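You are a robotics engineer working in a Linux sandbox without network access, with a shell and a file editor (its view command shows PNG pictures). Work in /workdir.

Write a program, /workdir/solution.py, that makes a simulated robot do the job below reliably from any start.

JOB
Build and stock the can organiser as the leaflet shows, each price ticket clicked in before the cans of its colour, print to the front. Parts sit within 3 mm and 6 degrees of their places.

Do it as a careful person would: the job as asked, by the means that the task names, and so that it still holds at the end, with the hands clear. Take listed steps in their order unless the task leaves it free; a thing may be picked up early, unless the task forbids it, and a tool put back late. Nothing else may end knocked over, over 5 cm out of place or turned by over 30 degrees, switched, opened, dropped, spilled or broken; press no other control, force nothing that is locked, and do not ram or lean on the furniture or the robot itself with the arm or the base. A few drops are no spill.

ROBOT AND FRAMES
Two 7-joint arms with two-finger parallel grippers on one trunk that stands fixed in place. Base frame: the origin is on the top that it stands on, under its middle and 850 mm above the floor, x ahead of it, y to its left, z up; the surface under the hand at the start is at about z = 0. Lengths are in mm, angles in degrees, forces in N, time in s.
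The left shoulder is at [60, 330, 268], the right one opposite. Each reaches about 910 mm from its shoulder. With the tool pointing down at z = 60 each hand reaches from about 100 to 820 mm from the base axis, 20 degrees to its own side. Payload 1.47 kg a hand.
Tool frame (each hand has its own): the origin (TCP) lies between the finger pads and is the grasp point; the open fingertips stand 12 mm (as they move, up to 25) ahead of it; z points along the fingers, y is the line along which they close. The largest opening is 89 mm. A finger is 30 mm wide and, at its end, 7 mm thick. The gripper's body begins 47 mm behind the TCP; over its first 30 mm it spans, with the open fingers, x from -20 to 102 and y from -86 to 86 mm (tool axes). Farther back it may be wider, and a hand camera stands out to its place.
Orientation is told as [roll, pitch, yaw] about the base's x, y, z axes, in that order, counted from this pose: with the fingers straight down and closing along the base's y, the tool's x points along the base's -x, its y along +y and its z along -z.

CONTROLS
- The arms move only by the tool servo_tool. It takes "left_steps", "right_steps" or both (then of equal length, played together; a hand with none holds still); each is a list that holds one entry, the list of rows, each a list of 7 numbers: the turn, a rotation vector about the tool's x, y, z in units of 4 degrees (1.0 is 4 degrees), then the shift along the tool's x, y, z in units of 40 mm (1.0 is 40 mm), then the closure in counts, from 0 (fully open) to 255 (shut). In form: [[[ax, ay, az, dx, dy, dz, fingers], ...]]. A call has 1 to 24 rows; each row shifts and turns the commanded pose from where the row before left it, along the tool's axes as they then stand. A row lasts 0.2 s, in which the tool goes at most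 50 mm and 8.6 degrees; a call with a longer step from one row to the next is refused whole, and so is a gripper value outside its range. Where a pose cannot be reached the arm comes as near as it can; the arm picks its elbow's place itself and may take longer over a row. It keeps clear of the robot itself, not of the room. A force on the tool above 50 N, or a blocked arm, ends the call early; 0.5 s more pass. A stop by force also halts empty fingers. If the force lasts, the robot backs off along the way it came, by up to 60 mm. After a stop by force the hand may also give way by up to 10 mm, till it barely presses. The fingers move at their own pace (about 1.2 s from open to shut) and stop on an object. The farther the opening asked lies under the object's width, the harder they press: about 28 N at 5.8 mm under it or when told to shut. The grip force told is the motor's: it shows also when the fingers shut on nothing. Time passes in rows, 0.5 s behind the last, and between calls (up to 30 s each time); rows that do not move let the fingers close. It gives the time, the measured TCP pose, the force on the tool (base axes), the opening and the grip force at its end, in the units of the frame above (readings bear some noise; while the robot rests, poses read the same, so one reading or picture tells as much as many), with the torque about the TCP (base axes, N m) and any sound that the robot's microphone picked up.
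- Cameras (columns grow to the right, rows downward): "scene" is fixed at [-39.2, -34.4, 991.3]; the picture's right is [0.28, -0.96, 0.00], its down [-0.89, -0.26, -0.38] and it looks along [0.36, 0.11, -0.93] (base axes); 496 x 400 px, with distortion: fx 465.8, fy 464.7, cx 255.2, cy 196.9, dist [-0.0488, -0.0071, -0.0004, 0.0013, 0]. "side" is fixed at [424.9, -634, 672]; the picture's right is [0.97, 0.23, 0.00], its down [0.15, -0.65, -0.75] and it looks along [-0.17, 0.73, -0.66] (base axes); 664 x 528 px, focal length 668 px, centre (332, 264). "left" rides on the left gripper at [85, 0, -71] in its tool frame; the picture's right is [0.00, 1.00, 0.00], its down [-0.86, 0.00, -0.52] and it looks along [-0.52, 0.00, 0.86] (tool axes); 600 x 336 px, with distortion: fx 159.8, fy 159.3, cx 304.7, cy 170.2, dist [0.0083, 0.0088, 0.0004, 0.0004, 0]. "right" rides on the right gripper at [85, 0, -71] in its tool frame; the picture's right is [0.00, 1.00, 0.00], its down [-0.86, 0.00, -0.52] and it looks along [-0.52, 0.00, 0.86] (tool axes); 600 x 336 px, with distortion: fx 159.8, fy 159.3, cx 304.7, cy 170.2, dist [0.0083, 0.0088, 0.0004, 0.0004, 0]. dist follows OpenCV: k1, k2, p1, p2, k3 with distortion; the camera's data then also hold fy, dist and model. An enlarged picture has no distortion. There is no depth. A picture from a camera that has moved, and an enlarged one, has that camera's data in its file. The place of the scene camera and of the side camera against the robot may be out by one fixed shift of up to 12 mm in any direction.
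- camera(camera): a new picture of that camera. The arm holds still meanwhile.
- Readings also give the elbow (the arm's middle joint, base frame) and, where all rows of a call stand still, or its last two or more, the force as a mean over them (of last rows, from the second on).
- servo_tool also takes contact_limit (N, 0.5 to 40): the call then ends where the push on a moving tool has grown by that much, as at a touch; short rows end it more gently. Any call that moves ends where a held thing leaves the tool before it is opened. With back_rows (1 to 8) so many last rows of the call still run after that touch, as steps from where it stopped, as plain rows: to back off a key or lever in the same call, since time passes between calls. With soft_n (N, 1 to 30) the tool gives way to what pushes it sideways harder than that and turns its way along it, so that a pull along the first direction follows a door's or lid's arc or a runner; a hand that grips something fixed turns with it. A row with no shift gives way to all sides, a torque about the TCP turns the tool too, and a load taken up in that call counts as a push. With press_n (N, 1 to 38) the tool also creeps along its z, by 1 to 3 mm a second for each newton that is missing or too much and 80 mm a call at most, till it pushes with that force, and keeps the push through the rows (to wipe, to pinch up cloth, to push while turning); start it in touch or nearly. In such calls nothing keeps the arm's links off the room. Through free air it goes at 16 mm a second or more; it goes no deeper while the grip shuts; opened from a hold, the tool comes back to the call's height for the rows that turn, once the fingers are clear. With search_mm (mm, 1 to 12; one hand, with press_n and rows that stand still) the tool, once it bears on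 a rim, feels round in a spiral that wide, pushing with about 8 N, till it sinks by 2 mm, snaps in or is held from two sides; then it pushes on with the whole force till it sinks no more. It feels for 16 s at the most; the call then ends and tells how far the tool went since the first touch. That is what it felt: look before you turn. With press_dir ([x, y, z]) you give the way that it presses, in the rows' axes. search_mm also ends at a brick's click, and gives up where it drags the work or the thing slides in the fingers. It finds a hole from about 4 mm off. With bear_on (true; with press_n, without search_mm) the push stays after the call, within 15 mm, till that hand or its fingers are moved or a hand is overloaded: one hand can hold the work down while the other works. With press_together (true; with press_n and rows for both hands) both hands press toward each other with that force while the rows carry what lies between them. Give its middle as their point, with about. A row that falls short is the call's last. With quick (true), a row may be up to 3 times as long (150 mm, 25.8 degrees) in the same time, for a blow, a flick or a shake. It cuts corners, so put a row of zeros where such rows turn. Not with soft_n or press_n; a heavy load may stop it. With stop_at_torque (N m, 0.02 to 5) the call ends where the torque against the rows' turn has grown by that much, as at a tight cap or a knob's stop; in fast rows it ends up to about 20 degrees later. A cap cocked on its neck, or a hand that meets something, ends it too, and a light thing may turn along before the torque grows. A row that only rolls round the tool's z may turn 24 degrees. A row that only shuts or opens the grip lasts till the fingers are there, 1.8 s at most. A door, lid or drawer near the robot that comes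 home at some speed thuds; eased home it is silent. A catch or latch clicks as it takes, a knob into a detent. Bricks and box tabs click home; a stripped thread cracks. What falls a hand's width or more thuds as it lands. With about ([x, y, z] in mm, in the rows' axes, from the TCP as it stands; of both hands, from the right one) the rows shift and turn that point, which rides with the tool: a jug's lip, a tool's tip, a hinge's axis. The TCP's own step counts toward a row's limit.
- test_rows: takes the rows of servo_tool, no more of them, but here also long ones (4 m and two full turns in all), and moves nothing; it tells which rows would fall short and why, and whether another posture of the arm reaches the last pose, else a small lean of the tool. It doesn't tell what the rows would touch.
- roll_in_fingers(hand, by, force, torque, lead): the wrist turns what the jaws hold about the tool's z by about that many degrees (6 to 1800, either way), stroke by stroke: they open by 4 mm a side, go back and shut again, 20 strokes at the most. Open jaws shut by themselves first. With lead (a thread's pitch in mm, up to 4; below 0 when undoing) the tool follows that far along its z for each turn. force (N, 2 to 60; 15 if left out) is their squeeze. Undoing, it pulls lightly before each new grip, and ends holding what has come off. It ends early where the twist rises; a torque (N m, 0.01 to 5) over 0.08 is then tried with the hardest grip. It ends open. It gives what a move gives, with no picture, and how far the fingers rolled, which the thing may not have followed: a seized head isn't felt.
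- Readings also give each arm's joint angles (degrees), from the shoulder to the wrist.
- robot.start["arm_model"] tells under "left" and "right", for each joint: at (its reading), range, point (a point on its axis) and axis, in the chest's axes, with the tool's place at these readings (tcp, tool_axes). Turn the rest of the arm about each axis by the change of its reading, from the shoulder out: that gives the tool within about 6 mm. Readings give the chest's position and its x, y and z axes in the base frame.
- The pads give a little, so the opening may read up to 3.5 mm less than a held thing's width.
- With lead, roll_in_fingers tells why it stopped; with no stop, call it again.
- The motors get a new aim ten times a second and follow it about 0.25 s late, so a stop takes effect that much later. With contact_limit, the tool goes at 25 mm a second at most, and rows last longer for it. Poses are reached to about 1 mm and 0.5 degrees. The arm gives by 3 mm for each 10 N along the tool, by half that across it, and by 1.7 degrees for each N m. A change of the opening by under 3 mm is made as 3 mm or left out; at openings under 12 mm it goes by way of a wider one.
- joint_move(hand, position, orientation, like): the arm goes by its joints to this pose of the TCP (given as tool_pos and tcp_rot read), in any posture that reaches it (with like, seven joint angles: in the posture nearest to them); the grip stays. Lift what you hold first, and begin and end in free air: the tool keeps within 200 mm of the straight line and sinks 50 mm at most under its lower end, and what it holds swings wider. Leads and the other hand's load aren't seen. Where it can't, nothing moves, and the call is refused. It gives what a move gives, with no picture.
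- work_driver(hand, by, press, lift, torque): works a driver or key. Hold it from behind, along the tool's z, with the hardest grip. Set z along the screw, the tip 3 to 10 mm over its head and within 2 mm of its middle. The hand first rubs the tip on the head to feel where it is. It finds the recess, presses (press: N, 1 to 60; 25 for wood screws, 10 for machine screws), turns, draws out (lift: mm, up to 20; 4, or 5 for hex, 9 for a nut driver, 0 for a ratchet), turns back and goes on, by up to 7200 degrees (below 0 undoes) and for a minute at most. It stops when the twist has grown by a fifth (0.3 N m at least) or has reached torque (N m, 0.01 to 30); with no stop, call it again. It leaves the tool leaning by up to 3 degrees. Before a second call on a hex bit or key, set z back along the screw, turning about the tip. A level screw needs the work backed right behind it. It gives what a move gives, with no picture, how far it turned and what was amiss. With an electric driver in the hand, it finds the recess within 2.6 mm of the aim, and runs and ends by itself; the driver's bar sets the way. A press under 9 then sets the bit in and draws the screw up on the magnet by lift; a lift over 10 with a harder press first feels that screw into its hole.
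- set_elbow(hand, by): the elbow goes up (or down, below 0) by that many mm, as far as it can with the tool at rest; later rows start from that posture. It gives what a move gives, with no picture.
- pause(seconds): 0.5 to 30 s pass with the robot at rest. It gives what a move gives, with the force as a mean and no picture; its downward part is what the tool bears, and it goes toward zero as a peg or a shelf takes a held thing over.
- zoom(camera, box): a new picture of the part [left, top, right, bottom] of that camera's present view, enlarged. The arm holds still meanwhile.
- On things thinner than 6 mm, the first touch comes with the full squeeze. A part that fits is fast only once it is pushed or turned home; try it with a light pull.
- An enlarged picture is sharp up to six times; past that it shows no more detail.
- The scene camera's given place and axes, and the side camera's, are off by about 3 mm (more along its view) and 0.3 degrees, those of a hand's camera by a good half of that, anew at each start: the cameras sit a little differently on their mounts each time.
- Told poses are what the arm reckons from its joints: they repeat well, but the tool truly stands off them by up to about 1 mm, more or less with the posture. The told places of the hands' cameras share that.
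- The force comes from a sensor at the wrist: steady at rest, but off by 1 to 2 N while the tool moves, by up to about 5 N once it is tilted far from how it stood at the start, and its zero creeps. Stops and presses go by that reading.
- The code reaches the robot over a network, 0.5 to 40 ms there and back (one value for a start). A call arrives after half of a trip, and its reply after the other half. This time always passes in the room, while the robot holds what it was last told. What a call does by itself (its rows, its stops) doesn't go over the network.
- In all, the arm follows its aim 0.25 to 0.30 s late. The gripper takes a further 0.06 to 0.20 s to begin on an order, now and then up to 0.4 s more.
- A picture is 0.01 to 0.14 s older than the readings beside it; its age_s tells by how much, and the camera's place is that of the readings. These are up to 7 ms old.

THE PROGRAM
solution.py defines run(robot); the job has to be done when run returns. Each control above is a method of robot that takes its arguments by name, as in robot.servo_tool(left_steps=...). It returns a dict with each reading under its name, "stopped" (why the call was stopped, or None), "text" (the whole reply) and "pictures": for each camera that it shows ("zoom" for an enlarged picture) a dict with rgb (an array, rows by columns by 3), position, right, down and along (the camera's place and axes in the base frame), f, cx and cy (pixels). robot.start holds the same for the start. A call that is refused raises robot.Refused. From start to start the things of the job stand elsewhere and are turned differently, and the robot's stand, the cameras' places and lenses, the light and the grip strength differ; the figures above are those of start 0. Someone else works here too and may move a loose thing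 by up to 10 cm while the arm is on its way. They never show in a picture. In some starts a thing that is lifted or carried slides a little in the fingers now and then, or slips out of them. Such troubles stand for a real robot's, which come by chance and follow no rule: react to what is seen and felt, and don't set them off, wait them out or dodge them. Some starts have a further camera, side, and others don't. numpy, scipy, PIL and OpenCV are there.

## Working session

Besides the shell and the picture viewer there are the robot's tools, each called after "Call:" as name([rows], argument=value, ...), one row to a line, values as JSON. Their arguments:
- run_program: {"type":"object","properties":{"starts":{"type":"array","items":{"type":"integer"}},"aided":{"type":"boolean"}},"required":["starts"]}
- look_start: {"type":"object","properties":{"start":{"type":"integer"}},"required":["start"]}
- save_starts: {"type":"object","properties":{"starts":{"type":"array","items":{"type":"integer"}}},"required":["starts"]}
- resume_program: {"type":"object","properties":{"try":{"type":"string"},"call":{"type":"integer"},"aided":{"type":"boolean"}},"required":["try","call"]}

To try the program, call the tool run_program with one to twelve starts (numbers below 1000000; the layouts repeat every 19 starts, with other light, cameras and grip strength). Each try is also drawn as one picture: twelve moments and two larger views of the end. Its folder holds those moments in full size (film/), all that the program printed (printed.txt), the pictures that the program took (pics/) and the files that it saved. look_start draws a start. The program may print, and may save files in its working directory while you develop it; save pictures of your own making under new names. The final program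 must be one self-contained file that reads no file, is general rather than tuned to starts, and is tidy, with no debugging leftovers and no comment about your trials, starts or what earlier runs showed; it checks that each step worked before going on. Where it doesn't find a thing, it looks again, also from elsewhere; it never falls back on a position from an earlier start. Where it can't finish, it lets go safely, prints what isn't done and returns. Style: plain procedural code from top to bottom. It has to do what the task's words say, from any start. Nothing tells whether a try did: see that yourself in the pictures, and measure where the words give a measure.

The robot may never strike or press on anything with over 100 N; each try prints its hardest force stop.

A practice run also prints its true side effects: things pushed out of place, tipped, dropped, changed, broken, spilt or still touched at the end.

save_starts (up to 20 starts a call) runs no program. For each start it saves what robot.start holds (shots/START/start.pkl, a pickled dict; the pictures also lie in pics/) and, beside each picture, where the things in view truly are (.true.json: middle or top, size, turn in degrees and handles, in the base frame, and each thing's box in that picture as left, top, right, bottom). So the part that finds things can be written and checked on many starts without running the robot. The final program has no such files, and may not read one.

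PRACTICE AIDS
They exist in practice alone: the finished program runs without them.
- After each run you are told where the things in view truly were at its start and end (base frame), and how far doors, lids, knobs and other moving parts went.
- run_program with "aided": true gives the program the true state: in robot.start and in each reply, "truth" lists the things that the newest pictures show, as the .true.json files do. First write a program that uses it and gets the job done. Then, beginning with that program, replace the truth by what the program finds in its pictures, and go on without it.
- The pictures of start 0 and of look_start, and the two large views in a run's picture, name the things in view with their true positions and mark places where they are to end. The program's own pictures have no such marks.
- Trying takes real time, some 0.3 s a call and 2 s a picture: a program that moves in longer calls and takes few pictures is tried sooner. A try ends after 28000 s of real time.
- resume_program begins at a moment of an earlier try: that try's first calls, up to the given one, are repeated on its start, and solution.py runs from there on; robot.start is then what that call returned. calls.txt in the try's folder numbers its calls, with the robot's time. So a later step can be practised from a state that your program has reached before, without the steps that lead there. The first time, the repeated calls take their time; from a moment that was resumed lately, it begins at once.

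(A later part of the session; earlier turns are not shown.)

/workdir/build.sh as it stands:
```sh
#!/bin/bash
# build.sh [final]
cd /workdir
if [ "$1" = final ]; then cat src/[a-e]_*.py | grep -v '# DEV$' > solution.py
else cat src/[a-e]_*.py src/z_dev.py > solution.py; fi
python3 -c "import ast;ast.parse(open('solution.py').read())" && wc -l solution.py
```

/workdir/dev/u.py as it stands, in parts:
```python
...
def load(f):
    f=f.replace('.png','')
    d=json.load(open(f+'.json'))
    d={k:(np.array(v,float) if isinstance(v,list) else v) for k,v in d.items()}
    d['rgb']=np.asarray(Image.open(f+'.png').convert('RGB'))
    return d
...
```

```bash
cd /workdir && cat src/d_see.py
```

```text
# ---------------------------------------------------------------------------------------------
# Seeing

# How far a thing that stands level may be out, along and about its own axes.
LEVEL = (9, 9, 0, 0, 0, 9)


def camera_pose(picture):
    pose = shift(*picture["position"])
    pose[:3, :3] = np.transpose([picture["right"], picture["down"], picture["along"]])
    return pose


def as_view(picture, correction):
    """A picture with its colour cast and exposure evened out, and the camera that took it."""
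    image = picture["rgb"].astype(np.float32)
    pixels = image.reshape(-1, 3)[::7] + 1
    cast = np.median(pixels / pixels.mean(1, keepdims=True), 0)
    image = image / cast
    return SimpleNamespace(image=(image / np.median(pixels.mean(1))).astype(np.float32),
                           pose=camera_pose(picture) @ correction, f=picture["f"],
                           centre=np.array([picture["cx"], picture["cy"]]), covers=[])


def project(view, points):
    seen = transform(inverse(view.pose), points)
    return seen[..., :2] / np.maximum(seen[..., 2:], 1e-3) * view.f + view.centre


def sample(image, pixels):
    """The image's values at these places (rows by columns by 2), NaN outside of it."""
    pixels = np.clip(pixels, -99, 9999).astype(np.float32)
    return cv2.remap(image, pixels[..., 0], pixels[..., 1], cv2.INTER_LINEAR,
                     borderMode=cv2.BORDER_CONSTANT, borderValue=(np.nan,) * 3)


def hidden(view, points):
    """Which points have something known between them and the camera."""
    covered = np.zeros(len(points), bool)
    for item in view.covers:
        size = item.half + (item.radius, item.radius, 0)
        start = transform(item.inward, points)
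        way = transform(item.inward, [view.pose[:3, 3]]) - start + 1e-9
        a, b = (-size - start) / way, (size - start) / way
        enter, leave = np.minimum(a, b).max(1), np.maximum(a, b).min(1)
        if item.radius > 0:
            pace = np.linalg.norm(way[:, :2], axis=1)
            nearest = -(start * way)[:, :2].sum(1) / pace ** 2
            miss = np.linalg.norm((start + nearest[:, None] * way)[:, :2], axis=1)
            chord = np.sqrt(np.maximum(item.radius ** 2 - miss ** 2, 0)) / pace
            enter, leave = np.maximum(enter, nearest - chord), np.minimum(leave, nearest + chord)
        covered |= (np.maximum(enter, 0.01) < leave) & (enter < 1)
    return covered


def edge_points(corners, colour, spacing):
    """Points along a closed outline: each row holds the place, the direction, and the colour inside."""
    rows = []
    for a, b in zip(corners, np.roll(corners, -1, 0)):
        length = np.linalg.norm(b - a)
        count = int(max(length / spacing, 3))
        for share in (np.arange(count) + 1) / (count + 1):
            rows.append([*(a + share * (b - a)), *((b - a) / length), *TINTS[colour]])
    return np.array(rows)


def silhouette(view, pose, corners, colour, spacing):
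    """Edge points round a convex body as this view shows it, in the body's frame."""
    pixels = project(view, transform(pose, corners)).astype(np.float32)
    hull = cv2.convexHull(pixels, clockwise=False, returnPoints=False)[:, 0]
    return edge_points(corners[hull], colour, spacing)


def rectangle(width, depth, z=0.0):
    """Corners in the order that the edge points of an outline seen from above need."""
    return np.array([(-1, -1, 0), (-1, 1, 0), (1, 1, 0), (1, -1, 0)]) * (width / 2, depth / 2, 0) + (0, 0, z)


def facing(view, pose):
    """How squarely the camera faces the front of a part, from -1 (its back) to 1."""
    sight = transform(inverse(pose), [view.pose[:3, 3]])[0]
    return -sight[1] / np.linalg.norm(sight)


def part_edges(view, pose, kind, colour):
    """Edge points round a plate or ticket, with its tabs if it has fallen, and round its label."""
    width, thickness, height = SIZES[kind]
    cut = CORNER_CUTS[kind]
    corners = np.r_[rectangle(width, thickness), rectangle(width, thickness, height - cut),
                    rectangle(width - 2 * cut, thickness, height)]
    edges = silhouette(view, pose, corners, colour, 4)
    for tab in TABS[kind] if pose[2, 2] < 0.8 else ():
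        corners = np.r_[rectangle(TAB_WIDTH, 4), rectangle(TAB_WIDTH, 4, -TAB_DEPTH)] + (tab, 0, 0)
        edges = np.r_[edges, silhouette(view, pose, corners, colour, 3)]
        edges = edges[(np.abs(edges[:, 0] - tab) > TAB_WIDTH / 2 + 1) | (np.abs(edges[:, 2]) > 0.5)]
    if kind == "ticket" and facing(view, pose) > 0.15:
        return np.r_[edges, edge_points(LABEL, "white", 3)]
    return edges


def base_edges(view, pose, slots):
    body = np.r_[rectangle(*BASE_SIZE[:2]), rectangle(*BASE_SIZE[:2], -BASE_SIZE[2])]
    rows = [edge_points(transform(slot, rectangle(*SLOT_SIZE)), "black", 5) for slot in slots]
    return np.concatenate([silhouette(view, pose, body, "black", 10)] + rows)


def measure_edges(view, pose, edges, reach):
    """Find each edge point in the picture, up to so many mm from where the pose puts it.

    Returns the points that are in view, their normals in the picture, where they were found
    along these normals, and how distinct they are.
    """
    points = transform(pose, edges[:, :3])
    pixels = project(view, points)
    along = project(view, transform(pose, edges[:, :3] + edges[:, 3:6])) - pixels
    along /= np.linalg.norm(along, axis=1, keepdims=True) + 1e-9
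    normals = along[:, ::-1] * (1, -1)
    scale = view.f / np.linalg.norm(pose[:3, 3] - view.pose[:3, 3])
    span = max(reach * scale, 2.0)
    offsets = np.arange(-np.ceil(span) - 2, np.ceil(span) + 2.1, 0.5)
    lines = pixels[:, None] + offsets[:, None] * normals[:, None]
    colours = sum(sample(view.image, lines + side * along[:, None]) for side in (-1, 0, 1)) / 3
    tint = (colours * edges[:, None, 6:]).sum(2)
    usable = np.isfinite(tint).all(1) & ~hidden(view, points)
    if not usable.any():
        return edges[:0, :3], normals[:0], offsets[:0], offsets[:0]
    tint, brightness = tint[usable], colours[usable].mean(2)
    fall = cv2.GaussianBlur(tint[:, :-4] - tint[:, 4:], (5, 1), 1)
    offsets, rows = offsets[2:-2], np.arange(len(fall))
    best = np.argmax((fall * (1 - 0.5 * (offsets / offsets[-1]) ** 2))[:, 1:-1], 1) + 1
    before, peak, after = fall[rows, best - 1], fall[rows, best], fall[rows, best + 1]
    fine = np.clip(0.5 * (before - after) / np.minimum(before - 2 * peak + after, -1e-6), -1, 1)
    found = (pixels * normals).sum(1)[usable] + offsets[best] + 0.5 * fine
    contrast = peak / (brightness[rows, best + 2] + 0.15)
    return edges[usable, :3], normals[usable], found, np.clip((contrast - 0.04) / 0.12, 0, 1)


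def edge_errors(view, pose, measured):
    points, normals, found, _ = measured
    return (project(view, transform(pose, points)) * normals).sum(1) - found


def fit_pose(views, pose, edges_of, doubt=LEVEL, reaches=(5, 2.5, 1.2)):
    """Shift and turn a pose until the edges lie on those in the pictures.

    The doubt says how far the pose may be out along and about each of its own axes.
    Returns the pose and the share of the edge points in view that agree with it.
    """
    scale = np.mean([view.f / np.linalg.norm(pose[:3, 3] - view.pose[:3, 3]) for view in views])
    values, fitted = np.zeros(7), pose

    def errors_at(trial):
        return np.concatenate([edge_errors(view, trial, some) for view, some in zip(views, measured)])

    def residuals(trial):
        # The last unknown is how much blur and glare make the outline swell.
        errors = errors_at(pose @ nudge(trial[:6] * doubt)) / scale + 0.6 * np.tanh(trial[6] / 2)
        return np.r_[np.arcsinh(errors * 8 / reach) * reach / 8 * weights, 0.7 * trial]

    for reach in reaches:
        measured = [measure_edges(view, fitted, edges_of(view, fitted), reach) for view in views]
        weights = np.concatenate([some[3] for some in measured])
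        if weights.sum() < 8:
            return pose, 0.0
        values = least_squares(residuals, values).x
        fitted = pose @ nudge(values[:6] * doubt)
    return fitted, np.mean((np.abs(errors_at(fitted)) < max(0.7 * scale, 0.8)) & (weights > 0.2))


def camera_correction(views, base, slots):
    """How a camera sits on its mount, from views of the base between which the hand has turned."""
    values = np.zeros(12)
    told = [view.pose for view in views]
    for reach in (6, 3, 1.2):
        pose = base @ nudge(values[6:])
        measured = [measure_edges(view, pose, base_edges(view, pose, slots), reach) for view in views]

        def residuals(trial):
            errors = [trial * (0.3, 0.3, 0.3, 3, 3, 3, 0, 0, 3, 3, 3, 0)]
            for view, start, some in zip(views, told, measured):
                view.pose = start @ nudge(trial[:6])
                errors.append(edge_errors(view, base @ nudge(trial[6:]), some) * some[3])
            return np.concatenate(errors)

        values = least_squares(residuals, values, loss="soft_l1", f_scale=reach / 4).x
    return nudge(values[:6])


def carried(pose, edges):
    return np.c_[transform(pose, edges[:, :3]), edges[:, 3:6] @ pose[:3, :3].T, edges[:, 6:]]


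def top_edges(kind, colour):
    """Edge points round the top face of a plate or ticket."""
    width, thickness, height = SIZES[kind]
    return edge_points(rectangle(width - 2 * CORNER_CUTS[kind], thickness, height), colour, 3)


def rim_edges(radii):
    """Edge points on circles round the lid of a can."""
    return np.array([(radius * np.cos(angle), radius * np.sin(angle), SIZES["can"][2],
                      np.sin(angle), -np.cos(angle), 0, *TINTS["white"])
                     for radius in radii for angle in np.radians(np.arange(0, 360, 3))])


def search(view, edges, middle, radius, yaws=(0,), count=1, grain=2.0, lines=False):
    """The upright poses round a middle at which these level edges match the picture best, with scores.

    With lines, it does not matter which side of an edge is the brighter one.
    """
    def directions(x, y):
        return np.stack([x * x - y * y, 2 * x * y] if lines else [x, y], -1)

    extent = int(np.linalg.norm(edges[:, :2], axis=1).max() / grain) + 2
    span = int(radius / grain)
    grid = np.arange(-span - extent, span + extent + 1) * grain
    plane = np.dstack([*np.meshgrid(grid, grid), np.zeros((len(grid),) * 2)]) + middle
    blur = max(0.3 * grain * view.f / np.linalg.norm(view.pose[:3, 3] - middle), 0.7)
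    smooth = cv2.GaussianBlur(view.image, (0, 0), blur)
    layers = []
    for level in np.unique(edges[:, [2, 6, 7, 8]], axis=0):
        colours = sample(smooth, project(view, plane + (0, 0, level[0])))
        tint = (colours @ level[1:]).astype(np.float32)
        x, y = cv2.Sobel(tint, -1, 1, 0) / 4, cv2.Sobel(tint, -1, 0, 1) / 4
        size = np.hypot(x, y) + (0.04 + 0.1 * colours.mean(2)) * (0.25 if lines else 1)
        slope = np.nan_to_num(directions(x / size, y / size))
        layers.append((slope, edges[(edges[:, [2, 6, 7, 8]] == level).all(1)]))
    scores = np.zeros((len(yaws), 2 * span + 1, 2 * span + 1), np.float32)
    for score, yaw in zip(scores, yaws):
        for slope, some in layers:
            some = carried(turn("z", yaw), some)
            columns, rows = np.round(some[:, :2].T / grain).astype(int) + extent
            stencil = np.zeros((2 * extent + 1, 2 * extent + 1, 2), np.float32)
            np.add.at(stencil, (rows, columns), directions(some[:, 4], -some[:, 3]))
            score += cv2.matchTemplate(slope, stencil, cv2.TM_CCORR) / len(edges)
    best, found = scores.max(0), []
    for _ in range(count):
        row, column = np.unravel_index(np.argmax(best), best.shape)
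        place = middle + grain * np.array([column - span, row - span, 0])
        found.append((upright(*place, yaws[np.argmax(scores[:, row, column])]), best[row, column]))
        best[max(row - 12, 0):row + 13, max(column - 12, 0):column + 13] = -1
    return found


def fit_can(view, pose, reach=6):
    """Find a standing can by its lid, whose pull tab also tells how it is turned. Returns pose and score."""
    rim = rim_edges(RIM_RADII)
    lid = np.r_[rim, edge_points(rectangle(*PULL_TAB[0]) + PULL_TAB[1], "white", 0.2)]
    (pose, _), = search(view, rim, pose[:3, 3], reach, grain=0.4, lines=True)
    (pose, _), = search(view, lid, pose[:3, 3], 3, np.arange(0, 360, 4), grain=0.6, lines=True)
    return search(view, lid, pose[:3, 3], 1.3, yaw_of(pose) + np.arange(-4, 5), grain=0.3, lines=True)[0]


def surface_colours(view, pose, points, normals):
    """The colours at those points of a body's surface that face the camera."""
    world = transform(pose, points)
    sight = view.pose[:3, 3] - world
    in_front = (sight * (normals @ pose[:3, :3].T)).sum(1) > 0.12 * np.linalg.norm(sight, axis=1)
    colours = sample(view.image, project(view, world)[None])[0]
    return colours[in_front & np.isfinite(colours).all(1) & ~hidden(view, world)]


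def can_colour(view, pose):
    """The colour of a can's shoulder and side, or None if it is none of the three."""
    rings = ((25.3, 103, 0.5), (26.5, 97, 0), (26.5, 88, 0), (26.5, 78, 0), (26.5, 68, 0))
    rows = np.array([(r * np.cos(a), r * np.sin(a), z, np.cos(a), np.sin(a), up)
                     for r, z, up in rings for a in np.radians(np.arange(0, 360, 6))])
    colours = surface_colours(view, pose, rows[:, :3], rows[:, 3:])
    if len(colours) < 15:
        return None
    warmth = (colours[:, 0] - colours[:, 2]) / (colours.sum(1) + 0.3)
    low, high = np.percentile(warmth, (30, 70))
    view.note = (round(low, 2), round(high, 2), round(np.percentile(colours.mean(1), 30), 2), len(colours))  # DEV
    if high > 0.12:
        return "orange"
    if low < -0.08:
        return "blue"
    return "black" if np.percentile(colours.mean(1), 30) < 0.6 else None


def ticket_colour(view, pose):
    """The colour of a ticket's top, or None if that is hidden."""
    top = np.array([(x, y, SIZES["ticket"][2]) for x in range(-18, 19, 2) for y in (-1, 0, 1)])
    colours = surface_colours(view, pose, top, np.tile((0, 0, 1), (len(top), 1)))
    if len(colours) < 15:
        return None
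    warmth = np.median((colours[:, 0] - colours[:, 2]) / (colours.sum(1) + 0.3))
    view.note = (warmth, np.median(colours))  # DEV
    return "orange" if warmth > 0.12 else "blue" if warmth < -0.1 else "black"


def shows_print(view, pose):
    """Whether the face of a ticket that the camera sees bears the white price label."""
    side = -np.sign(facing(view, pose))
    points = np.array([(x, 4 * side, z) for x in range(-18, 19, 2) for z in range(8, 25, 2)])
    top = np.array([(x, 0, SIZES["ticket"][2]) for x in range(-18, 19, 2)])
    face = surface_colours(view, pose, points, np.tile((0, side, 0), (len(points), 1)))
    edge = surface_colours(view, pose, top, np.tile((0, 0, 1), (len(top), 1)))
    if len(face) < 30 or len(edge) < 5 or abs(facing(view, pose)) < 0.15:
        return None
    view.note = (np.percentile(face.min(1), 70), np.median(edge.min(1)))  # DEV
    return np.percentile(face.min(1), 70) > 1.5 * np.median(edge.min(1))


def look(cell, camera, pose=None, size=None):
    """An enlarged view that takes in a box standing on a pose, or else all that the camera sees."""
    lens = cell.robot.start["pictures"][camera]
    frame = np.array(lens["rgb"].shape[1::-1])
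    low, high = np.zeros(2), frame
    if camera in HANDS:
        call(cell, "pause", seconds=0.5)
    if pose is not None:
        mount = tool_pose(cell, camera) @ cell.mounts[camera] if camera in HANDS else camera_pose(lens)
        sight = SimpleNamespace(pose=mount, f=lens["f"], centre=(lens["cx"], lens["cy"]))
        corners = transform(pose, np.r_[rectangle(*size[:2]), rectangle(*size)])
        pixels = np.clip(project(sight, corners), 0, frame)
        half = max(np.max(np.ptp(pixels, axis=0) / frame), 0.17) * frame / 2
        middle = np.clip((pixels.min(0) + pixels.max(0)) / 2, half, frame - half)
        low, high = middle - half, middle + half
    reply = call(cell, "zoom", camera=camera, box=[int(value) for value in (*low, *high)])
    view = as_view(reply["pictures"]["zoom"], cell.corrections.get(camera, np.eye(4)))
    view.calibrated = camera in cell.corrections
    for hand in HANDS:
        tool, gap = tool_pose(cell, hand), reading(cell, hand, "finger_gap")
        view.covers += [block(tool @ shift(0, side * (gap / 2 + 8), -50), (30, 15, 50 + fingertip(gap)))
                        for side in (-1, 1)] + [block(tool @ shift(z=-200), (44, 120, 160))]
    view.covers += [part_block(part, -3 if part.kind == "can" else -1) for part in cell.parts]
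    return view


def group_edges(view, pose, members):
    """Edge points of several parts, each given with its pose in the frame of the group."""
    return np.concatenate([np.zeros((0, 9))] + [
        carried(local, part_edges(view, pose @ local, part.kind, part.colour)) for part, local in members])


def empty_slots(cell):
    taken = [part.step for part in cell.parts]
    return [seat_pose(np.eye(4), step) @ shift(tab)
            for step, (kind, *_) in enumerate(LEAFLET) if step not in taken for tab in TABS[kind]]


def fit_base(cell, view, pose, reaches=(5, 2.5, 1.2)):
    """Fit the base, with the plates that stand in it."""
    members = [(part, seat_pose(np.eye(4), part.step)) for part in cell.parts
               if part.step is not None and part.kind != "can"]

    def edges_of(_, trial):
        return np.r_[base_edges(view, trial, empty_slots(cell)), group_edges(view, trial, members)]

    level = upright(*pose[:2, 3], BASE_SIZE[2], yaw_of(pose))
    pose, _ = fit_pose([view], level, edges_of, reaches=reaches[:2])
    # Until a camera has been calibrated, it may be out along its line of sight.
    pose, share = fit_pose([view], pose, edges_of, (9, 9, 0 if view.calibrated else 1.5, 0, 0, 9), reaches[1:])
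    return upright(*pose[:2, 3], BASE_SIZE[2], yaw_of(pose)), share


def fit_parts(view, pose, parts, doubt=LEVEL, reaches=(5, 2.5, 1.2)):
    """Fit parts that keep their places to each other. Returns the move that does it, and the share."""
    members = [(part, inverse(pose) @ part.pose) for part in parts]
    fitted, share = fit_pose([view], pose, lambda _, trial: group_edges(view, trial, members), doubt, reaches)
    return fitted @ inverse(pose), share


def fit_freely(views, part, pose, reaches, doubt=(6, 6, 6, 12, 12, 12)):
    """Fit a part that may lie in any way to several views. Returns the pose and the share."""
    middle = shift(z=SIZES[part.kind][2] / 2)

    def edges_of(view, trial):
        return carried(inverse(middle), part_edges(view, trial @ inverse(middle), part.kind, part.colour))

    fitted, share = fit_pose(views, pose @ middle, edges_of, doubt, reaches)
    return fitted @ inverse(middle), share


def slope_field(views, colour, twins, axes):
    """At each point of a grid, the way in which the views show the colour to grow, leaving out its twins."""
    grid = np.stack(np.meshgrid(*axes, indexing="ij"), -1)
    field = np.zeros(grid.shape, np.float32)
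    for view in views:
        image = cv2.GaussianBlur(view.image, (0, 0), 1.5)
        for twin in twins:
            width, thickness, height = np.add(SIZES[twin.kind], (3, 3, 1.5))
            corners = transform(twin.pose, np.r_[rectangle(width, thickness), rectangle(width, thickness, height)])
            cv2.fillConvexPoly(image, cv2.convexHull(project(view, corners).astype(np.int32)), (np.nan,) * 3)
        colours = sample(image, project(view, grid).reshape(len(grid), -1, 2)).reshape(grid.shape)
        tint = colours @ TINTS[colour]
        slope = np.stack(np.gradient(tint if colour == "black" else np.maximum(tint, 0)), -1)
        size = np.linalg.norm(slope, axis=3) + 0.02 + 0.05 * colours.mean(3)
        field += np.nan_to_num(slope / size[..., None]) / len(views)
    return field


def search_freely(views, part, twins, middle, radius=130, grain=2.5):
    """Poses round a middle at which the outline of a plate or ticket, lying in any way, matches the views."""
    low = np.r_[middle[:2] - radius, -5]
    axes = [np.arange(start, start + span, grain) for start, span in zip(low, (2 * radius, 2 * radius, 115))]
    sharp = slope_field(views, part.colour, twins, axes)
    fields = {blur: gaussian_filter(sharp, np.array([blur, blur, blur, 0]) / grain) for blur in (4, 3, 2, 1.4, 1)}
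    centre = shift(z=SIZES[part.kind][2] / 2)
    edges = carried(inverse(centre), edge_points(profile(part.kind), part.colour, SIZES[part.kind][0] / 7))
    inward = np.cross(edges[:, 3:6], (0, 1, 0))
    rng, found = np.random.default_rng(0), []

    def scores(poses, field):
        places = np.clip((transform(poses, edges[:, :3]) - low) / grain + 0.5, 0, np.subtract(field.shape[:3], 1))
        slopes = field[tuple(np.moveaxis(places.astype(int), 2, 0))]
        return ((slopes @ poses[:, :3, :3]) * inward).sum(2).mean(1)

    def scatter(count, distance, degrees):
        moves = np.tile(np.eye(4), (count, 1, 1))
        moves[:, :3, :3] = Rotation.from_rotvec(np.radians(rng.normal(0, degrees, (count, 3)))).as_matrix()
        moves[:, :3, 3] = rng.normal(0, distance, (count, 3))
        return moves

    # Many random poses for each way to lie: flat, on a side edge, anyhow, or high up. The best are improved.
    for axis, spread, highest in (("x", 9, 22), ("y", 1, 18), ("z", 150, 22), ("x", 14, 80)):
        poses = np.array([turn("z", yaw) @ turn(axis, 90) for yaw in range(360)])[rng.integers(0, 360, 70000)]
        poses = poses @ scatter(len(poses), 0, spread)
        poses[:, 2, 3] = rng.uniform(0, highest, len(poses)) - transform(poses, edges[:, :3])[..., 2].min(1)
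        poses[:, :2, 3] = middle[:2] + rng.uniform(-radius, radius, (len(poses), 2)) * 0.85
        for count, (blur, field) in zip((1800, 800, 300, 150, 100), fields.items()):
            poses = poses[np.argsort(-scores(poses, field))[:count]]
            for _ in range(5):
                trials = np.tile(poses, (5, 1, 1)) @ scatter(5 * count, 0.6 * blur, min(1.6 * blur, spread))
                trials = np.r_[poses, trials]
                poses = trials[scores(trials, field).reshape(6, count).argmax(0) * count + np.arange(count)]
        enough = len(found) + 3
        for pose in poses[np.argsort(-scores(poses, sharp))]:
            distinct = all(apart(pose, item)[0] > 6 or pose[:3, 2] @ item[:3, 2] < 0.96 for item in found)
            found += [pose] * (distinct and len(found) < enough)
    return [pose @ inverse(centre) for pose in found]


def is_vacant(cell, kind, pose):
    """Whether a plate or ticket at this pose would lie outside of the furniture and the known parts."""
    width, _, height = SIZES[kind]
    points = list(product(np.linspace(-0.4, 0.4, 5) * width, (0,), np.linspace(0.2, 0.8, 3) * height))
    blocks = furniture_blocks(cell) + [part_block(part) for part in cell.parts]
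    room = gaps(blocks, transform(pose, points)[:, None], np.zeros(1))
    return np.median(room.min(1)) > 2.5


def spot_part(cell, views, part, middle):
    """The pose in which these views show a plate or ticket round a middle, however it lies, or None."""
    poses = search_freely(views, part, [item for item in cell.parts if item.colour == part.colour], middle)
    for view, z in zip(views, (CARRIER_TOP, CARRIER_TOP + TAB_DEPTH) * 2):
        standing = search(view, top_edges(part.kind, part.colour), np.r_[middle[:2], z], 130, range(0, 180, 3), 5)
        poses += [pose for pose, _ in standing if all(apart(pose, item.pose)[0] > 22 for item in cell.parts)][:2]
    spins = (0, 180) if part.kind == "ticket" else (0,)
    fits = [fit_freely(views, part, pose @ turn("z", spin), (2, 1.2))
            for pose in poses + [part.pose] if is_vacant(cell, part.kind, pose) for spin in spins]
    fits.sort(key=lambda fit: -fit[1])
    fits += [fit_freely(views, part, pose, (5, 2.5, 1.2)) for pose in [fit[0] for fit in fits[:4]] + [part.pose]]
    pose, share = max((fit for fit in fits if is_vacant(cell, part.kind, fit[0])),
                      key=lambda fit: fit[1], default=(part.pose, 0))
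    log(cell, "spotted", part.kind, part.colour, pose, share, "tilt", np.degrees(np.arccos(pose[2, 2])), truth(cell, part, pose), [fit[1] for fit in fits])  # DEV
    return pose if share > 0.48 else None


def spot_can(cell, views, part, middle):
    """The pose in which these views show a standing can round a middle, or None."""
    rim, best, highest = rim_edges(RIM_RADII[::2]), None, 0.25
    for view, z in product(views[:2], (0, CARRIER_TOP)):
        for pose, _ in search(view, rim, np.r_[middle[:2], z], 130, count=8, grain=1.5, lines=True):
            colours = [can_colour(some, pose) for some in views]
            if colours.count(part.colour) > 1 and all(apart(pose, item.pose)[0] > 24 for item in cell.parts):
                score = np.mean([search(some, rim, pose[:3, 3], 2, grain=1, lines=True)[0][1] for some in views])
                log(cell, "can spotted", pose, score, colours, verbose=True)  # DEV
                if score > highest:
                    best, highest = pose, score
    return best
```

```bash
cd /workdir && cat dev/t_mc.py; cat dev/x_drop4.py; cat dev/rp.py; cat dev/sum.py dev/sum2.py; ls runs | tail -20
```

```text
# kinematic dry run of the job logic on random layouts: t_mc.py first last
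import sys,glob,pickle,time,traceback
import numpy as np
exec(''.join(open(f).read() for f in sorted(glob.glob('/workdir/src/[a-e]_*.py'))))
_d=open('/workdir/src/z_dev.py').read(); exec(_d[:_d.index('def log(')])
LOG=[]
def log(cell,*items,verbose=False): LOG.append(' '.join(_fmt(x) for x in items))
def truth(*a): return ''
START=pickle.load(open('/workdir/shots/0/start.pkl','rb'))
class Fake:
    class Refused(Exception): pass
    def __init__(s):
        s.q={h:np.array(START[h+'_joint angles'],float) for h in HANDS}; s.gap={h:88.7 for h in HANDS}; s.t=0; s.min={h:0 for h in HANDS}
        s.start={**START,**s.read()}
    def read(s):
        r=dict(stopped=None,t=s.t)
        for h in HANDS:
            T=link_frames(h,s.q[h])[0,7]
            r.update({h+'_tool_pos':T[:3,3],h+'_tcp_rot':Rotation.from_matrix((T@DOWN)[:3,:3]).as_euler('xyz',degrees=True),h+'_joint angles':s.q[h],h+'_finger_gap':s.gap[h],h+'_contact_force':np.zeros(3)})
        return r
    def joint_move(s,hand,position,orientation,like):
        s.t+=np.abs(s.q[hand]-like).max()/45+.5; s.q[hand]=np.array(like); return s.read()
    def pause(s,seconds): return s.read()
    def servo_tool(s,left_steps=None,right_steps=None,**k):
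        h='left' if left_steps else 'right'; T=link_frames(h,s.q[h])[0,7]
        for row in (left_steps or right_steps)[0]:
            T=T@nudge([*np.multiply(row[3:6],40),*np.multiply(row[:3],4)]); s.t+=.2
            s.q[h]=np.clip(follow(h,[s.q[h]],T,3)[0][0],JOINT_LOW,JOINT_HIGH)
            g=FULL_GAP-row[6]*GAP_PER_COUNT
            if g>s.min[h]: s.min[h]=0
            s.gap[h]=max(g,s.min[h])
        s.t+=.5
        return s.read()
def shut_on(cell,hand,width):
    cell.robot.min[hand]=width; set_fingers(cell,hand,0); return True
def insert(cell,hand,seat,click):
    return come_down(cell,hand,seat@inverse(cell.held[hand].in_hand),36,0) is not None
def see_part(cell,part):
    if part.step is not None and part.kind=='can' and not hasattr(part,'y0'): part.y0=round(float(wrapped(yaw_of(part.pose)-yaw_of(cell.base))))
    if part.step is not None: part.pose=seat_pose(cell.base,part.step)@shift(*RNG.normal(0,0.75 if part.kind=='can' else .3,2))@turn('z',RNG.normal(0,.3))
    return True
def see_base(cell): return True
def look(*a): return SimpleNamespace(calibrated=True)
def fit_base(cell,view,pose,*a): return pose,1
def camera_correction(*a): return np.eye(4)
def measure_part(view,part): return part.pose
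def make(seed):
    global RNG
    r=RNG=np.random.default_rng(seed); cell=new_cell(Fake())
    if seed>=1900:
        k,anchor,base,parts=pickle.load(open('/workdir/v/layouts.pkl','rb'))[seed%19]
        J=shift(*r.uniform(-6,6,2)); J2=shift(*r.uniform(-2,2,2))@J; a=shift(*anchor); J=J@a@turn('z',r.uniform(-.5,.5))@inverse(a)
        cell.anchor=transform(J,[anchor])[0]; cell.base=J2@base; cell.parts=[new_part(k,c,(J if k in PLATES else J2)@p) for k,c,p in parts]
        return cell,seed%19
    S=np.array([r.choice([0,0,50]),r.choice([0,50,100,150,200,200])])
    rack=upright(*(S+(308,307)+r.uniform(-1,1,2)*(15,12)),16,r.uniform(-5,5))
    cell.anchor=rack[:3,3]*(1,1,0)
    cell.parts=[new_part(k,c,rack@upright(x,y,0,yaw)) for k,c,x,y,yaw in RACK_SLOTS]
    yaw=r.choice([0,0,0,90,-90,180])+r.uniform(-1,1)*r.choice([5,14])
    cell.base=upright(*(S+(r.uniform(190,340),r.uniform(35,72))),18,yaw)
    tray=upright(*(S+(300,-207)+r.uniform(-1,1,2)*(12,8)),16,r.uniform(-5,5))
    for c,x,y in (('black',-20,-72),('black',80,72),('orange',-20,72),('orange',80,0),('blue',-20,0),('blue',80,-72)):
        j=r.uniform(-17,17,2)*(r.random()<.3)*(y>0); j[1]=abs(j[1])
        cell.parts.append(new_part('can',c,tray@upright(x+j[0],y+j[1],0,r.uniform(-180,180))))
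    for c,y in (('blue',72),('black',0),('orange',-72)): cell.parts.append(new_part('ticket',c,tray@upright(-100,y,0,-90)))
    return cell,S
if __name__=='__main__':
  for seed in (range(int(sys.argv[1]),int(sys.argv[2])) if len(sys.argv)==3 else [int(sys.argv[1])]):
    cell,S=make(seed); LOG.clear(); t0=time.time(); b0=cell.base; res='ok'
    try:
        raised = cell.aim["right"].copy(); raised[[0, 2], 3] = 380, 370; servo(cell,'right',(raised,45))
        cell.rest={h:rest_posture(cell,h) for h in HANDS}
        calibrate(cell,'right'); n=len(list(islice(views_over(cell,cell.anchor+(-10,-514,66),(270,270,0)),2))); calibrate(cell,'left')
        if n<2 or len(cell.corrections)<2: res='SURVEY %d %s'%(n,list(cell.corrections))
        do_job(cell)
        for p in cell.parts:
            if p.kind=='tall stop':
                p.pose=seat_pose(cell.base,p.step)@turn('x',-5)
                if not push_upright(cell,p): LOG.append('NO PUSH %d %s'%(p.step,np.allclose(p.pose,seat_pose(cell.base,p.step))))
    except RuntimeError as e: res='FAIL %s step %s'%(e,open_steps(cell)[:1])
    except Exception: res='CRASH '+traceback.format_exc()
    notes=[l[:40] for l in LOG if any(w in l for w in('NO ','SHORT','FAILED','HANDED','fallen'))]
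    costs=[float(l.split('cost ')[1].split()[0]) for l in LOG if ' cost ' in l]
    print(seed,res,'S',S,'base',_fmt(b0),'slid %.0f'%(cell.base[0,3]-b0[0,3]),'x%d'%sum('slid (' in l for l in LOG),'maxcost %.0f'%max(costs or [0]),'stopovers',sum(' cost ' in l and l.endswith('>') for l in LOG),'t %.0f cpu %.0f'%(cell.robot.t,time.time()-t0),[p.y0 for p in cell.parts if getattr(p,'y0',0)],notes[:4],flush=True)
    if len(sys.argv)==2: print('\n'.join(l for l in LOG if not any(w in l for w in('reached','let go','check','load'))))


_deliver = deliver
_todo = {}
def _target(cell, rng, mode, part):
    yaw = yaw_of(part.pose)
    if mode == "outer":
        x = {"divider": rng.uniform(20, 70)}.get(part.kind, rng.uniform(-100, -50))
        return shift(*cell.anchor[:2], 16) @ upright(x, rng.uniform(88, 96) if part.kind == "divider" else rng.uniform(95, 112), 14, rng.normal() * 8 + (0 if part.kind == "divider" else -90))
    if mode == "front":
        return shift(*cell.anchor[:2], 16) @ upright(rng.uniform(-140, -122), rng.uniform(-110, 70), 14, yaw + rng.normal() * 15)
    return shift(*cell.anchor[:2], 16) @ upright(rng.uniform(-80, 80), rng.uniform(-125, -100), 16, yaw + rng.normal() * 15)


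def deliver(cell, step, stopover):
    mode = _todo.pop(step, None)
    if mode == "slot" and holds(cell, cell.active):
        rng = _todo["rng"]; hand = cell.active; part = cell.held[hand].part; over = cell.aim[hand]
        h = rng.uniform(0, 55)
        off = part.pose[:3, 1] * rng.uniform(1.5, 3.5) * rng.choice([-1, 1]) + part.pose[:3, 0] * rng.normal() * 1.5
        servo(cell, hand, (shift(*off) @ shift(z=-h) @ over, 30))
        set_fingers(cell, hand, open_gap(cell.held[hand].width) + 4)
        servo(cell, hand, (over, 30))
        set_fingers(cell, hand, 0)
        log(cell, "FORCED DROP slot", carry_height(cell, part) - h, off)
    elif mode and holds(cell, cell.active):
        rng = _todo["rng"]; hand = cell.active; held = cell.held[hand]; part = held.part
        for k in range(40):
            mode = mode if k < 20 else "gap"
            seat = _target(cell, rng, mode, part)
            if tool_gaps(obstacles(cell, part), seat[None], np.insert(profile(part.kind), 3, 3, axis=1)).min() < 1: continue
            plan = plan_delivery(cell, hand, held, seat)
            if plan and arrive(cell, hand, plan.posture):
                over = cell.aim[hand]
                low = shift(z=rng.uniform(4, 20) - carry_height(cell, part)) @ over
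                servo(cell, hand, (low, 25))
                axis = part.pose[:3, 0] * (np.sign(part.pose[0, 0]) * -1 if mode == "outer" and part.kind == "divider" else rng.choice([-1, 1]))
                at = shift(*low[:3, 3])
                servo(cell, hand, (at @ nudge([0, 0, 0, *axis * 6]) @ inverse(at) @ low, 25))
                set_fingers(cell, hand, open_gap(held.width) + 12)
                servo(cell, hand, (over, 30))
                set_fingers(cell, hand, 0)
                log(cell, "FORCED DROP", mode, seat)
                break
    return _deliver(cell, step, stopover)


def run(robot):
    cell = new_cell(robot)
    survey(cell)
    rng = _todo["rng"] = np.random.default_rng(int(abs(cell.corrections["left"][0, 3]) * 1000))
    for step in (rng.integers(0, 3), rng.integers(3, 6), rng.integers(6, 10), rng.integers(16, 19)):
        _todo[int(step)] = str(rng.choice(["slot", "slot", "slot", "outer", "front", "gap"] if step < 16 else ["slot"]))
    for step in [*range(10), 16, 17, 18]:
        try:
            if step == 16: make_room(cell)
            for _ in range(12):
                if step in open_steps(cell):
                    try_step(cell, step)
        except Exception as trouble:
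            log(cell, "TROUBLE", step, __import__("traceback").format_exc() if not isinstance(trouble, RuntimeError) else trouble)
            print("Stopped:", step, trouble)
            set_down(cell)
    for hand in cell.rest:
        travel(cell, hand, cell.rest[hand])
    print("open", [s for s in open_steps(cell) if not 10 <= s < 16])
    log(cell, "end", _time.time() - _T0)
import sys,json,glob,pickle,time,os
import numpy as np
sys.path.insert(0,'/workdir')
exec(''.join(open(f).read() for f in sorted(glob.glob('/workdir/src/[a-e]_*.py'))))
_d=open('/workdir/src/z_dev.py').read()
exec(_d[:_d.index('def log(')]+_d[_d.index('def heard('):_d.index('_N = [0]')])
QUIET=[False]
def log(cell,*items,verbose=False):
    if not QUIET[0]: print(' '.join(_fmt(x) for x in items))
from dev.u import load,SH
from mont import mont
np.set_printoptions(suppress=True,precision=2,linewidth=200)
def files(run): return sorted(glob.glob(f'/workdir/runs/{run}/pics/*_zoom.png'),key=lambda f:int(os.path.basename(f).split('_')[0]))
def records(run):
    out=[]
    with open(f'/workdir/runs/{run}/views.pkl','rb') as f:
        while True:
            try: out.append(pickle.load(f))
            except EOFError: return out
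def V(f,corr=np.eye(4)):
    p=load(f); v=as_view(p,corr); v.rgb=p['rgb']; v.calibrated=not np.allclose(corr,np.eye(4)); return v
def replay(run,k,recs=None):
    r=(recs or records(run))[k]; cell=SimpleNamespace(**r['state'])
    v=V(files(run)[k],cell.corrections.get(r['camera'],np.eye(4))); v.covers=list(r['covers']); v.why=r['why']; v.camera=r['camera']
    return cell,v
def draw(view,items,zoom=1,gamma=.7):
    im=cv2.resize((255*(view.rgb/255.)**gamma).astype('u1'),None,fx=zoom,fy=zoom,interpolation=cv2.INTER_CUBIC)
    for pts,col in items:
        for u,v in project(view,pts):
            if abs(u)<5000 and abs(v)<5000: cv2.circle(im,(int(((u+.5)*zoom-.5)*16),int(((v+.5)*zoom-.5)*16)),12,col,-1,cv2.LINE_AA,4)
    return im
def outline(view,part): return transform(part.pose,part_edges(view,part.pose,part.kind,part.colour)[:,:3])
def things(cell):
    t=cell.readings.get('truth') or []
    return t['things'] if isinstance(t,dict) else t
def recal(run,R):
    out={}
    for h in HANDS:
        ks=[k for k,r in enumerate(R) if r['why']=='calibrate' and r['camera']==h][-2:]
        cv=[replay(run,k,R) for k in ks]; cell=cv[-1][0]
        pose,_=fit_base(cell,cv[-1][1],cell.base,(9,3,1.2))
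        out[h]=camera_correction([v for _,v in cv],upright(*pose[:2,3],18,yaw_of(pose)),empty_slots(cell))
    return out
def replay2(run,k,R,corr):
    cell,v=replay(run,k,R)
    if v.camera in corr: v.pose=v.pose@inverse(cell.corrections.get(v.camera,np.eye(4)))@corr[v.camera]
    return cell,v
import sys,glob,re
for d in sorted(glob.glob(f'/workdir/runs/{sys.argv[1]}_*'),key=lambda d:int(d.split('start')[1])):
    L=open(d+'/log.txt').read().splitlines()
    pr=open(d+'/printed.txt').read().strip()[-300:] if glob.glob(d+'/printed.txt') else ''
    s=int(d.split('start')[1]); print('==',s,'layout',s%19,L[-1].strip(),pr)
    step=''
    for l in L:
        m=re.match(r' *\d+ #\d+ v\d+ (\d+ \w.*?) lean',l)
        if m: step=m.group(1)
        bad=re.search(r'[A-Z]{4}|slid ',l) and '~' not in l
        m=re.search(r'  down (\S+)',l)
        if m and (m.group(1)=='None' or abs(float(m.group(1)))>4): bad=True
        m=re.search(r'load true d\((\S+) (\S+) (\S+)\) yaw (\S+) tilt (\S+)',l)
        if m and 'ticket' not in step and len(sys.argv)>2 and (max(abs(float(m.group(i))) for i in (1,2,3))>3.6 or abs(float(m.group(5)))>3): bad=True
        m=re.search(r'moved \((\S+) ',l)
        if m and float(m.group(1))>6: bad=True
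        if bad: print('  ',step,'|',re.sub(' +',' ',l)[:190])
import sys,re
for d in sys.argv[1:]:
    print('==',d)
    for l in open(f'/workdir/runs/{d}/log.txt').read().splitlines():
        if re.search(r' ~|base spotted|confirm|calibration|correction|rack (right|left)|  load|  check|   slide|meeting|hand-over opt|  taker|inspect|  carrier|  seen <|  pressed|  caught|SLIPPED|NO DELIV|LOST|  down -?[012]\.\d+ 0',l): continue
        if re.search(r' lean (0|-?\d+) cost \S+ None',l): l=re.sub(r' lean.*','',l)
        l=re.sub(r' +',' ',l); l=re.sub(r'\((\d\.\d\d ?){5,}\)','',l); l=re.sub(r'^ ?\d+ ','',l)
        if 'drag path' in l: l=re.sub(r'\(\(0 0\).*(\(-?\d+ -?\d+\))\)',r'->\1',l)
        m=re.search(r'spotted.*> (0\.\d+)',l)
        if m and float(m.group(1))<0.48: print('x%s'%m.group(1),end=' '); continue
        if re.match(r'#\d+ v\d+ \d+ \w+ (stop )?\w+ \w+$',l): print('['+l.split()[2]+']',end=' '); continue
        print(l[:135])
032_start0
032_start12
032_start15
032_start18
032_start4
032_start7
033_start0
033_start12
033_start15
033_start18
033_start4
033_start7
034_start0
034_start1
034_start13
034_start15
034_start17
034_start18
034_start4
034_start6
```

```bash
cd /workdir && ./build.sh final && cp -r src src_bak_034 && ls shots/0 shots/0/pics && python3 - <<'E'
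import json,glob
for s in (0,5):
    seen={}
    for f in glob.glob(f'shots/{s}/**/*.true.json',recursive=True):
        d=json.load(open(f)); d=d['things'] if isinstance(d,dict) else d
        for t in d: seen[(t.get('name'),tuple(t.get('centre',t.get('top',()))))]=t
    for k,t in seen.items(): print({a:b for a,b in t.items() if a!='box'})
    print()
E
```

```text
2187 solution.py
shots/0:
pics
start.pkl

shots/0/pics:
000_left.json
000_left.png
000_left.true.json
000_right.json
000_right.png
000_right.true.json
000_scene.json
000_scene.png
000_scene.true.json
000_side.json
000_side.png
000_side.true.json
{'name': 'organiser base', 'centre': [287.0, 57.0, 9.0], 'size': [226.0, 190.0, 18.0], 'yaw': -89.0, 'tilt': 0, 'foot_top_z': [0.0, 18.0]}
{'name': 'lane divider', 'centre': [355.0, 391.0, 39.0], 'size': [140.0, 4.0, 65.0], 'yaw': 0.0, 'tilt': 0, 'foot_top_z': [6.0, 71.0]}
{'name': 'lane divider', 'centre': [355.0, 335.0, 39.0], 'size': [140.0, 4.0, 65.0], 'yaw': 0.0, 'tilt': 0, 'foot_top_z': [6.0, 71.0]}
{'name': 'lane divider', 'centre': [355.0, 279.0, 39.0], 'size': [140.0, 4.0, 65.0], 'yaw': 0.0, 'tilt': 0, 'foot_top_z': [6.0, 71.0]}
{'name': 'lane divider', 'centre': [355.0, 223.0, 39.0], 'size': [140.0, 4.0, 65.0], 'yaw': 0.0, 'tilt': 0, 'foot_top_z': [6.0, 71.0]}
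{'name': 'low stop', 'centre': [205.0, 379.0, 31.0], 'size': [52.0, 4.0, 50.0], 'yaw': -90.0, 'tilt': 0, 'foot_top_z': [6.0, 56.0]}
{'name': 'low stop', 'centre': [205.0, 307.0, 31.0], 'size': [52.0, 4.0, 50.0], 'yaw': -90.0, 'tilt': 0, 'foot_top_z': [6.0, 56.0]}
{'name': 'low stop', 'centre': [205.0, 235.0, 31.0], 'size': [52.0, 4.0, 50.0], 'yaw': -90.0, 'tilt': 0, 'foot_top_z': [6.0, 56.0]}
{'name': 'tall stop', 'centre': [250.0, 379.0, 49.0], 'size': [52.0, 4.0, 85.0], 'yaw': -90.0, 'tilt': 0, 'foot_top_z': [6.0, 91.0]}
{'name': 'tall stop', 'centre': [250.0, 307.0, 49.0], 'size': [52.0, 4.0, 85.0], 'yaw': -90.0, 'tilt': 0, 'foot_top_z': [6.0, 91.0]}
{'name': 'tall stop', 'centre': [250.0, 235.0, 49.0], 'size': [52.0, 4.0, 85.0], 'yaw': -90.0, 'tilt': 0, 'foot_top_z': [6.0, 91.0]}
{'name': 'stout can', 'centre': [285.0, -274.0, 72.0], 'size': [53.0, 53.0, 111.0], 'yaw': 4.0, 'tilt': 0, 'foot_top_z': [16.0, 127.0]}
{'name': 'stout can', 'centre': [375.0, -124.0, 72.0], 'size': [53.0, 53.0, 111.0], 'yaw': -21.0, 'tilt': 0, 'foot_top_z': [16.0, 127.0]}
{'name': 'pale ale can', 'centre': [276.0, -130.0, 72.0], 'size': [53.0, 53.0, 111.0], 'yaw': 29.0, 'tilt': 0, 'foot_top_z': [16.0, 127.0]}
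{'name': 'pale ale can', 'centre': [380.0, -196.0, 72.0], 'size': [53.0, 53.0, 111.0], 'yaw': 4.0, 'tilt': 0, 'foot_top_z': [16.0, 127.0]}
{'name': 'pilsner can', 'centre': [280.0, -202.0, 72.0], 'size': [53.0, 53.0, 111.0], 'yaw': 54.0, 'tilt': 0, 'foot_top_z': [16.0, 127.0]}

{'name': 'organiser base', 'centre': [240.0, 96.0, 9.0], 'size': [226.0, 190.0, 18.0], 'yaw': -84.0, 'tilt': 0, 'foot_top_z': [0.0, 18.0]}
{'name': 'lane divider', 'centre': [409.0, 444.0, 39.0], 'size': [140.0, 4.0, 65.0], 'yaw': -3.0, 'tilt': 0, 'foot_top_z': [6.0, 71.0]}
{'name': 'lane divider', 'centre': [406.0, 388.0, 39.0], 'size': [140.0, 4.0, 65.0], 'yaw': -3.0, 'tilt': 0, 'foot_top_z': [6.0, 71.0]}
{'name': 'lane divider', 'centre': [403.0, 332.0, 39.0], 'size': [140.0, 4.0, 65.0], 'yaw': -3.0, 'tilt': 0, 'foot_top_z': [6.0, 71.0]}
{'name': 'lane divider', 'centre': [400.0, 276.0, 39.0], 'size': [140.0, 4.0, 65.0], 'yaw': -3.0, 'tilt': 0, 'foot_top_z': [6.0, 71.0]}
{'name': 'low stop', 'centre': [259.0, 440.0, 31.0], 'size': [52.0, 4.0, 50.0], 'yaw': -93.0, 'tilt': 0, 'foot_top_z': [6.0, 56.0]}
{'name': 'low stop', 'centre': [255.0, 368.0, 31.0], 'size': [52.0, 4.0, 50.0], 'yaw': -93.0, 'tilt': 0, 'foot_top_z': [6.0, 56.0]}
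{'name': 'low stop', 'centre': [251.0, 296.0, 31.0], 'size': [52.0, 4.0, 50.0], 'yaw': -93.0, 'tilt': 0, 'foot_top_z': [6.0, 56.0]}
{'name': 'tall stop', 'centre': [304.0, 438.0, 49.0], 'size': [52.0, 4.0, 85.0], 'yaw': -93.0, 'tilt': 0, 'foot_top_z': [6.0, 91.0]}
{'name': 'tall stop', 'centre': [300.0, 366.0, 49.0], 'size': [52.0, 4.0, 85.0], 'yaw': -93.0, 'tilt': 0, 'foot_top_z': [6.0, 91.0]}
{'name': 'tall stop', 'centre': [296.0, 294.0, 49.0], 'size': [52.0, 4.0, 85.0], 'yaw': -93.0, 'tilt': 0, 'foot_top_z': [6.0, 91.0]}
{'name': 'stout can', 'centre': [330.0, -229.0, 72.0], 'size': [53.0, 53.0, 111.0], 'yaw': 0.0, 'tilt': 0, 'foot_top_z': [16.0, 127.0]}
{'name': 'stout can', 'centre': [430.0, -85.0, 72.0], 'size': [53.0, 53.0, 111.0], 'yaw': -25.0, 'tilt': 0, 'foot_top_z': [16.0, 127.0]}
{'name': 'pale ale can', 'centre': [330.0, -85.0, 72.0], 'size': [53.0, 53.0, 111.0], 'yaw': 25.0, 'tilt': 0, 'foot_top_z': [16.0, 127.0]}
{'name': 'pale ale can', 'centre': [430.0, -157.0, 72.0], 'size': [53.0, 53.0, 111.0], 'yaw': 0.0, 'tilt': 0, 'foot_top_z': [16.0, 127.0]}
{'name': 'pilsner can', 'centre': [330.0, -157.0, 72.0], 'size': [53.0, 53.0, 111.0], 'yaw': 50.0, 'tilt': 0, 'foot_top_z': [16.0, 127.0]}
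```

```bash
cd /workdir && grep -l "79" runs/034_*/printed.txt; for d in runs/034_*; do echo $d; tail -3 $d/printed.txt; done; ls runs/034_start0
```

```text
runs/034_start0
open [16]
runs/034_start1
Stopped: 2 the tall stop does not go into its place
Stopped: 9 no hand can bring a white divider to its place
open [2, 9, 17]
runs/034_start13
Stopped: 5 no hand can bring a green low stop to its place
Stopped: 18 no hand can bring a black ticket to its place
open [2, 5, 18]
runs/034_start15
Stopped: 18 no hand can bring a black ticket to its place
open [18]
runs/034_start17
open [9]
runs/034_start18
open [17]
runs/034_start4
open []
runs/034_start6
Stopped: 2 no hand can bring a red tall stop to its place
open [2, 9, 18]
calls.txt
film.png
log.txt
printed.txt
replies.txt
solution.py
views.pkl
```

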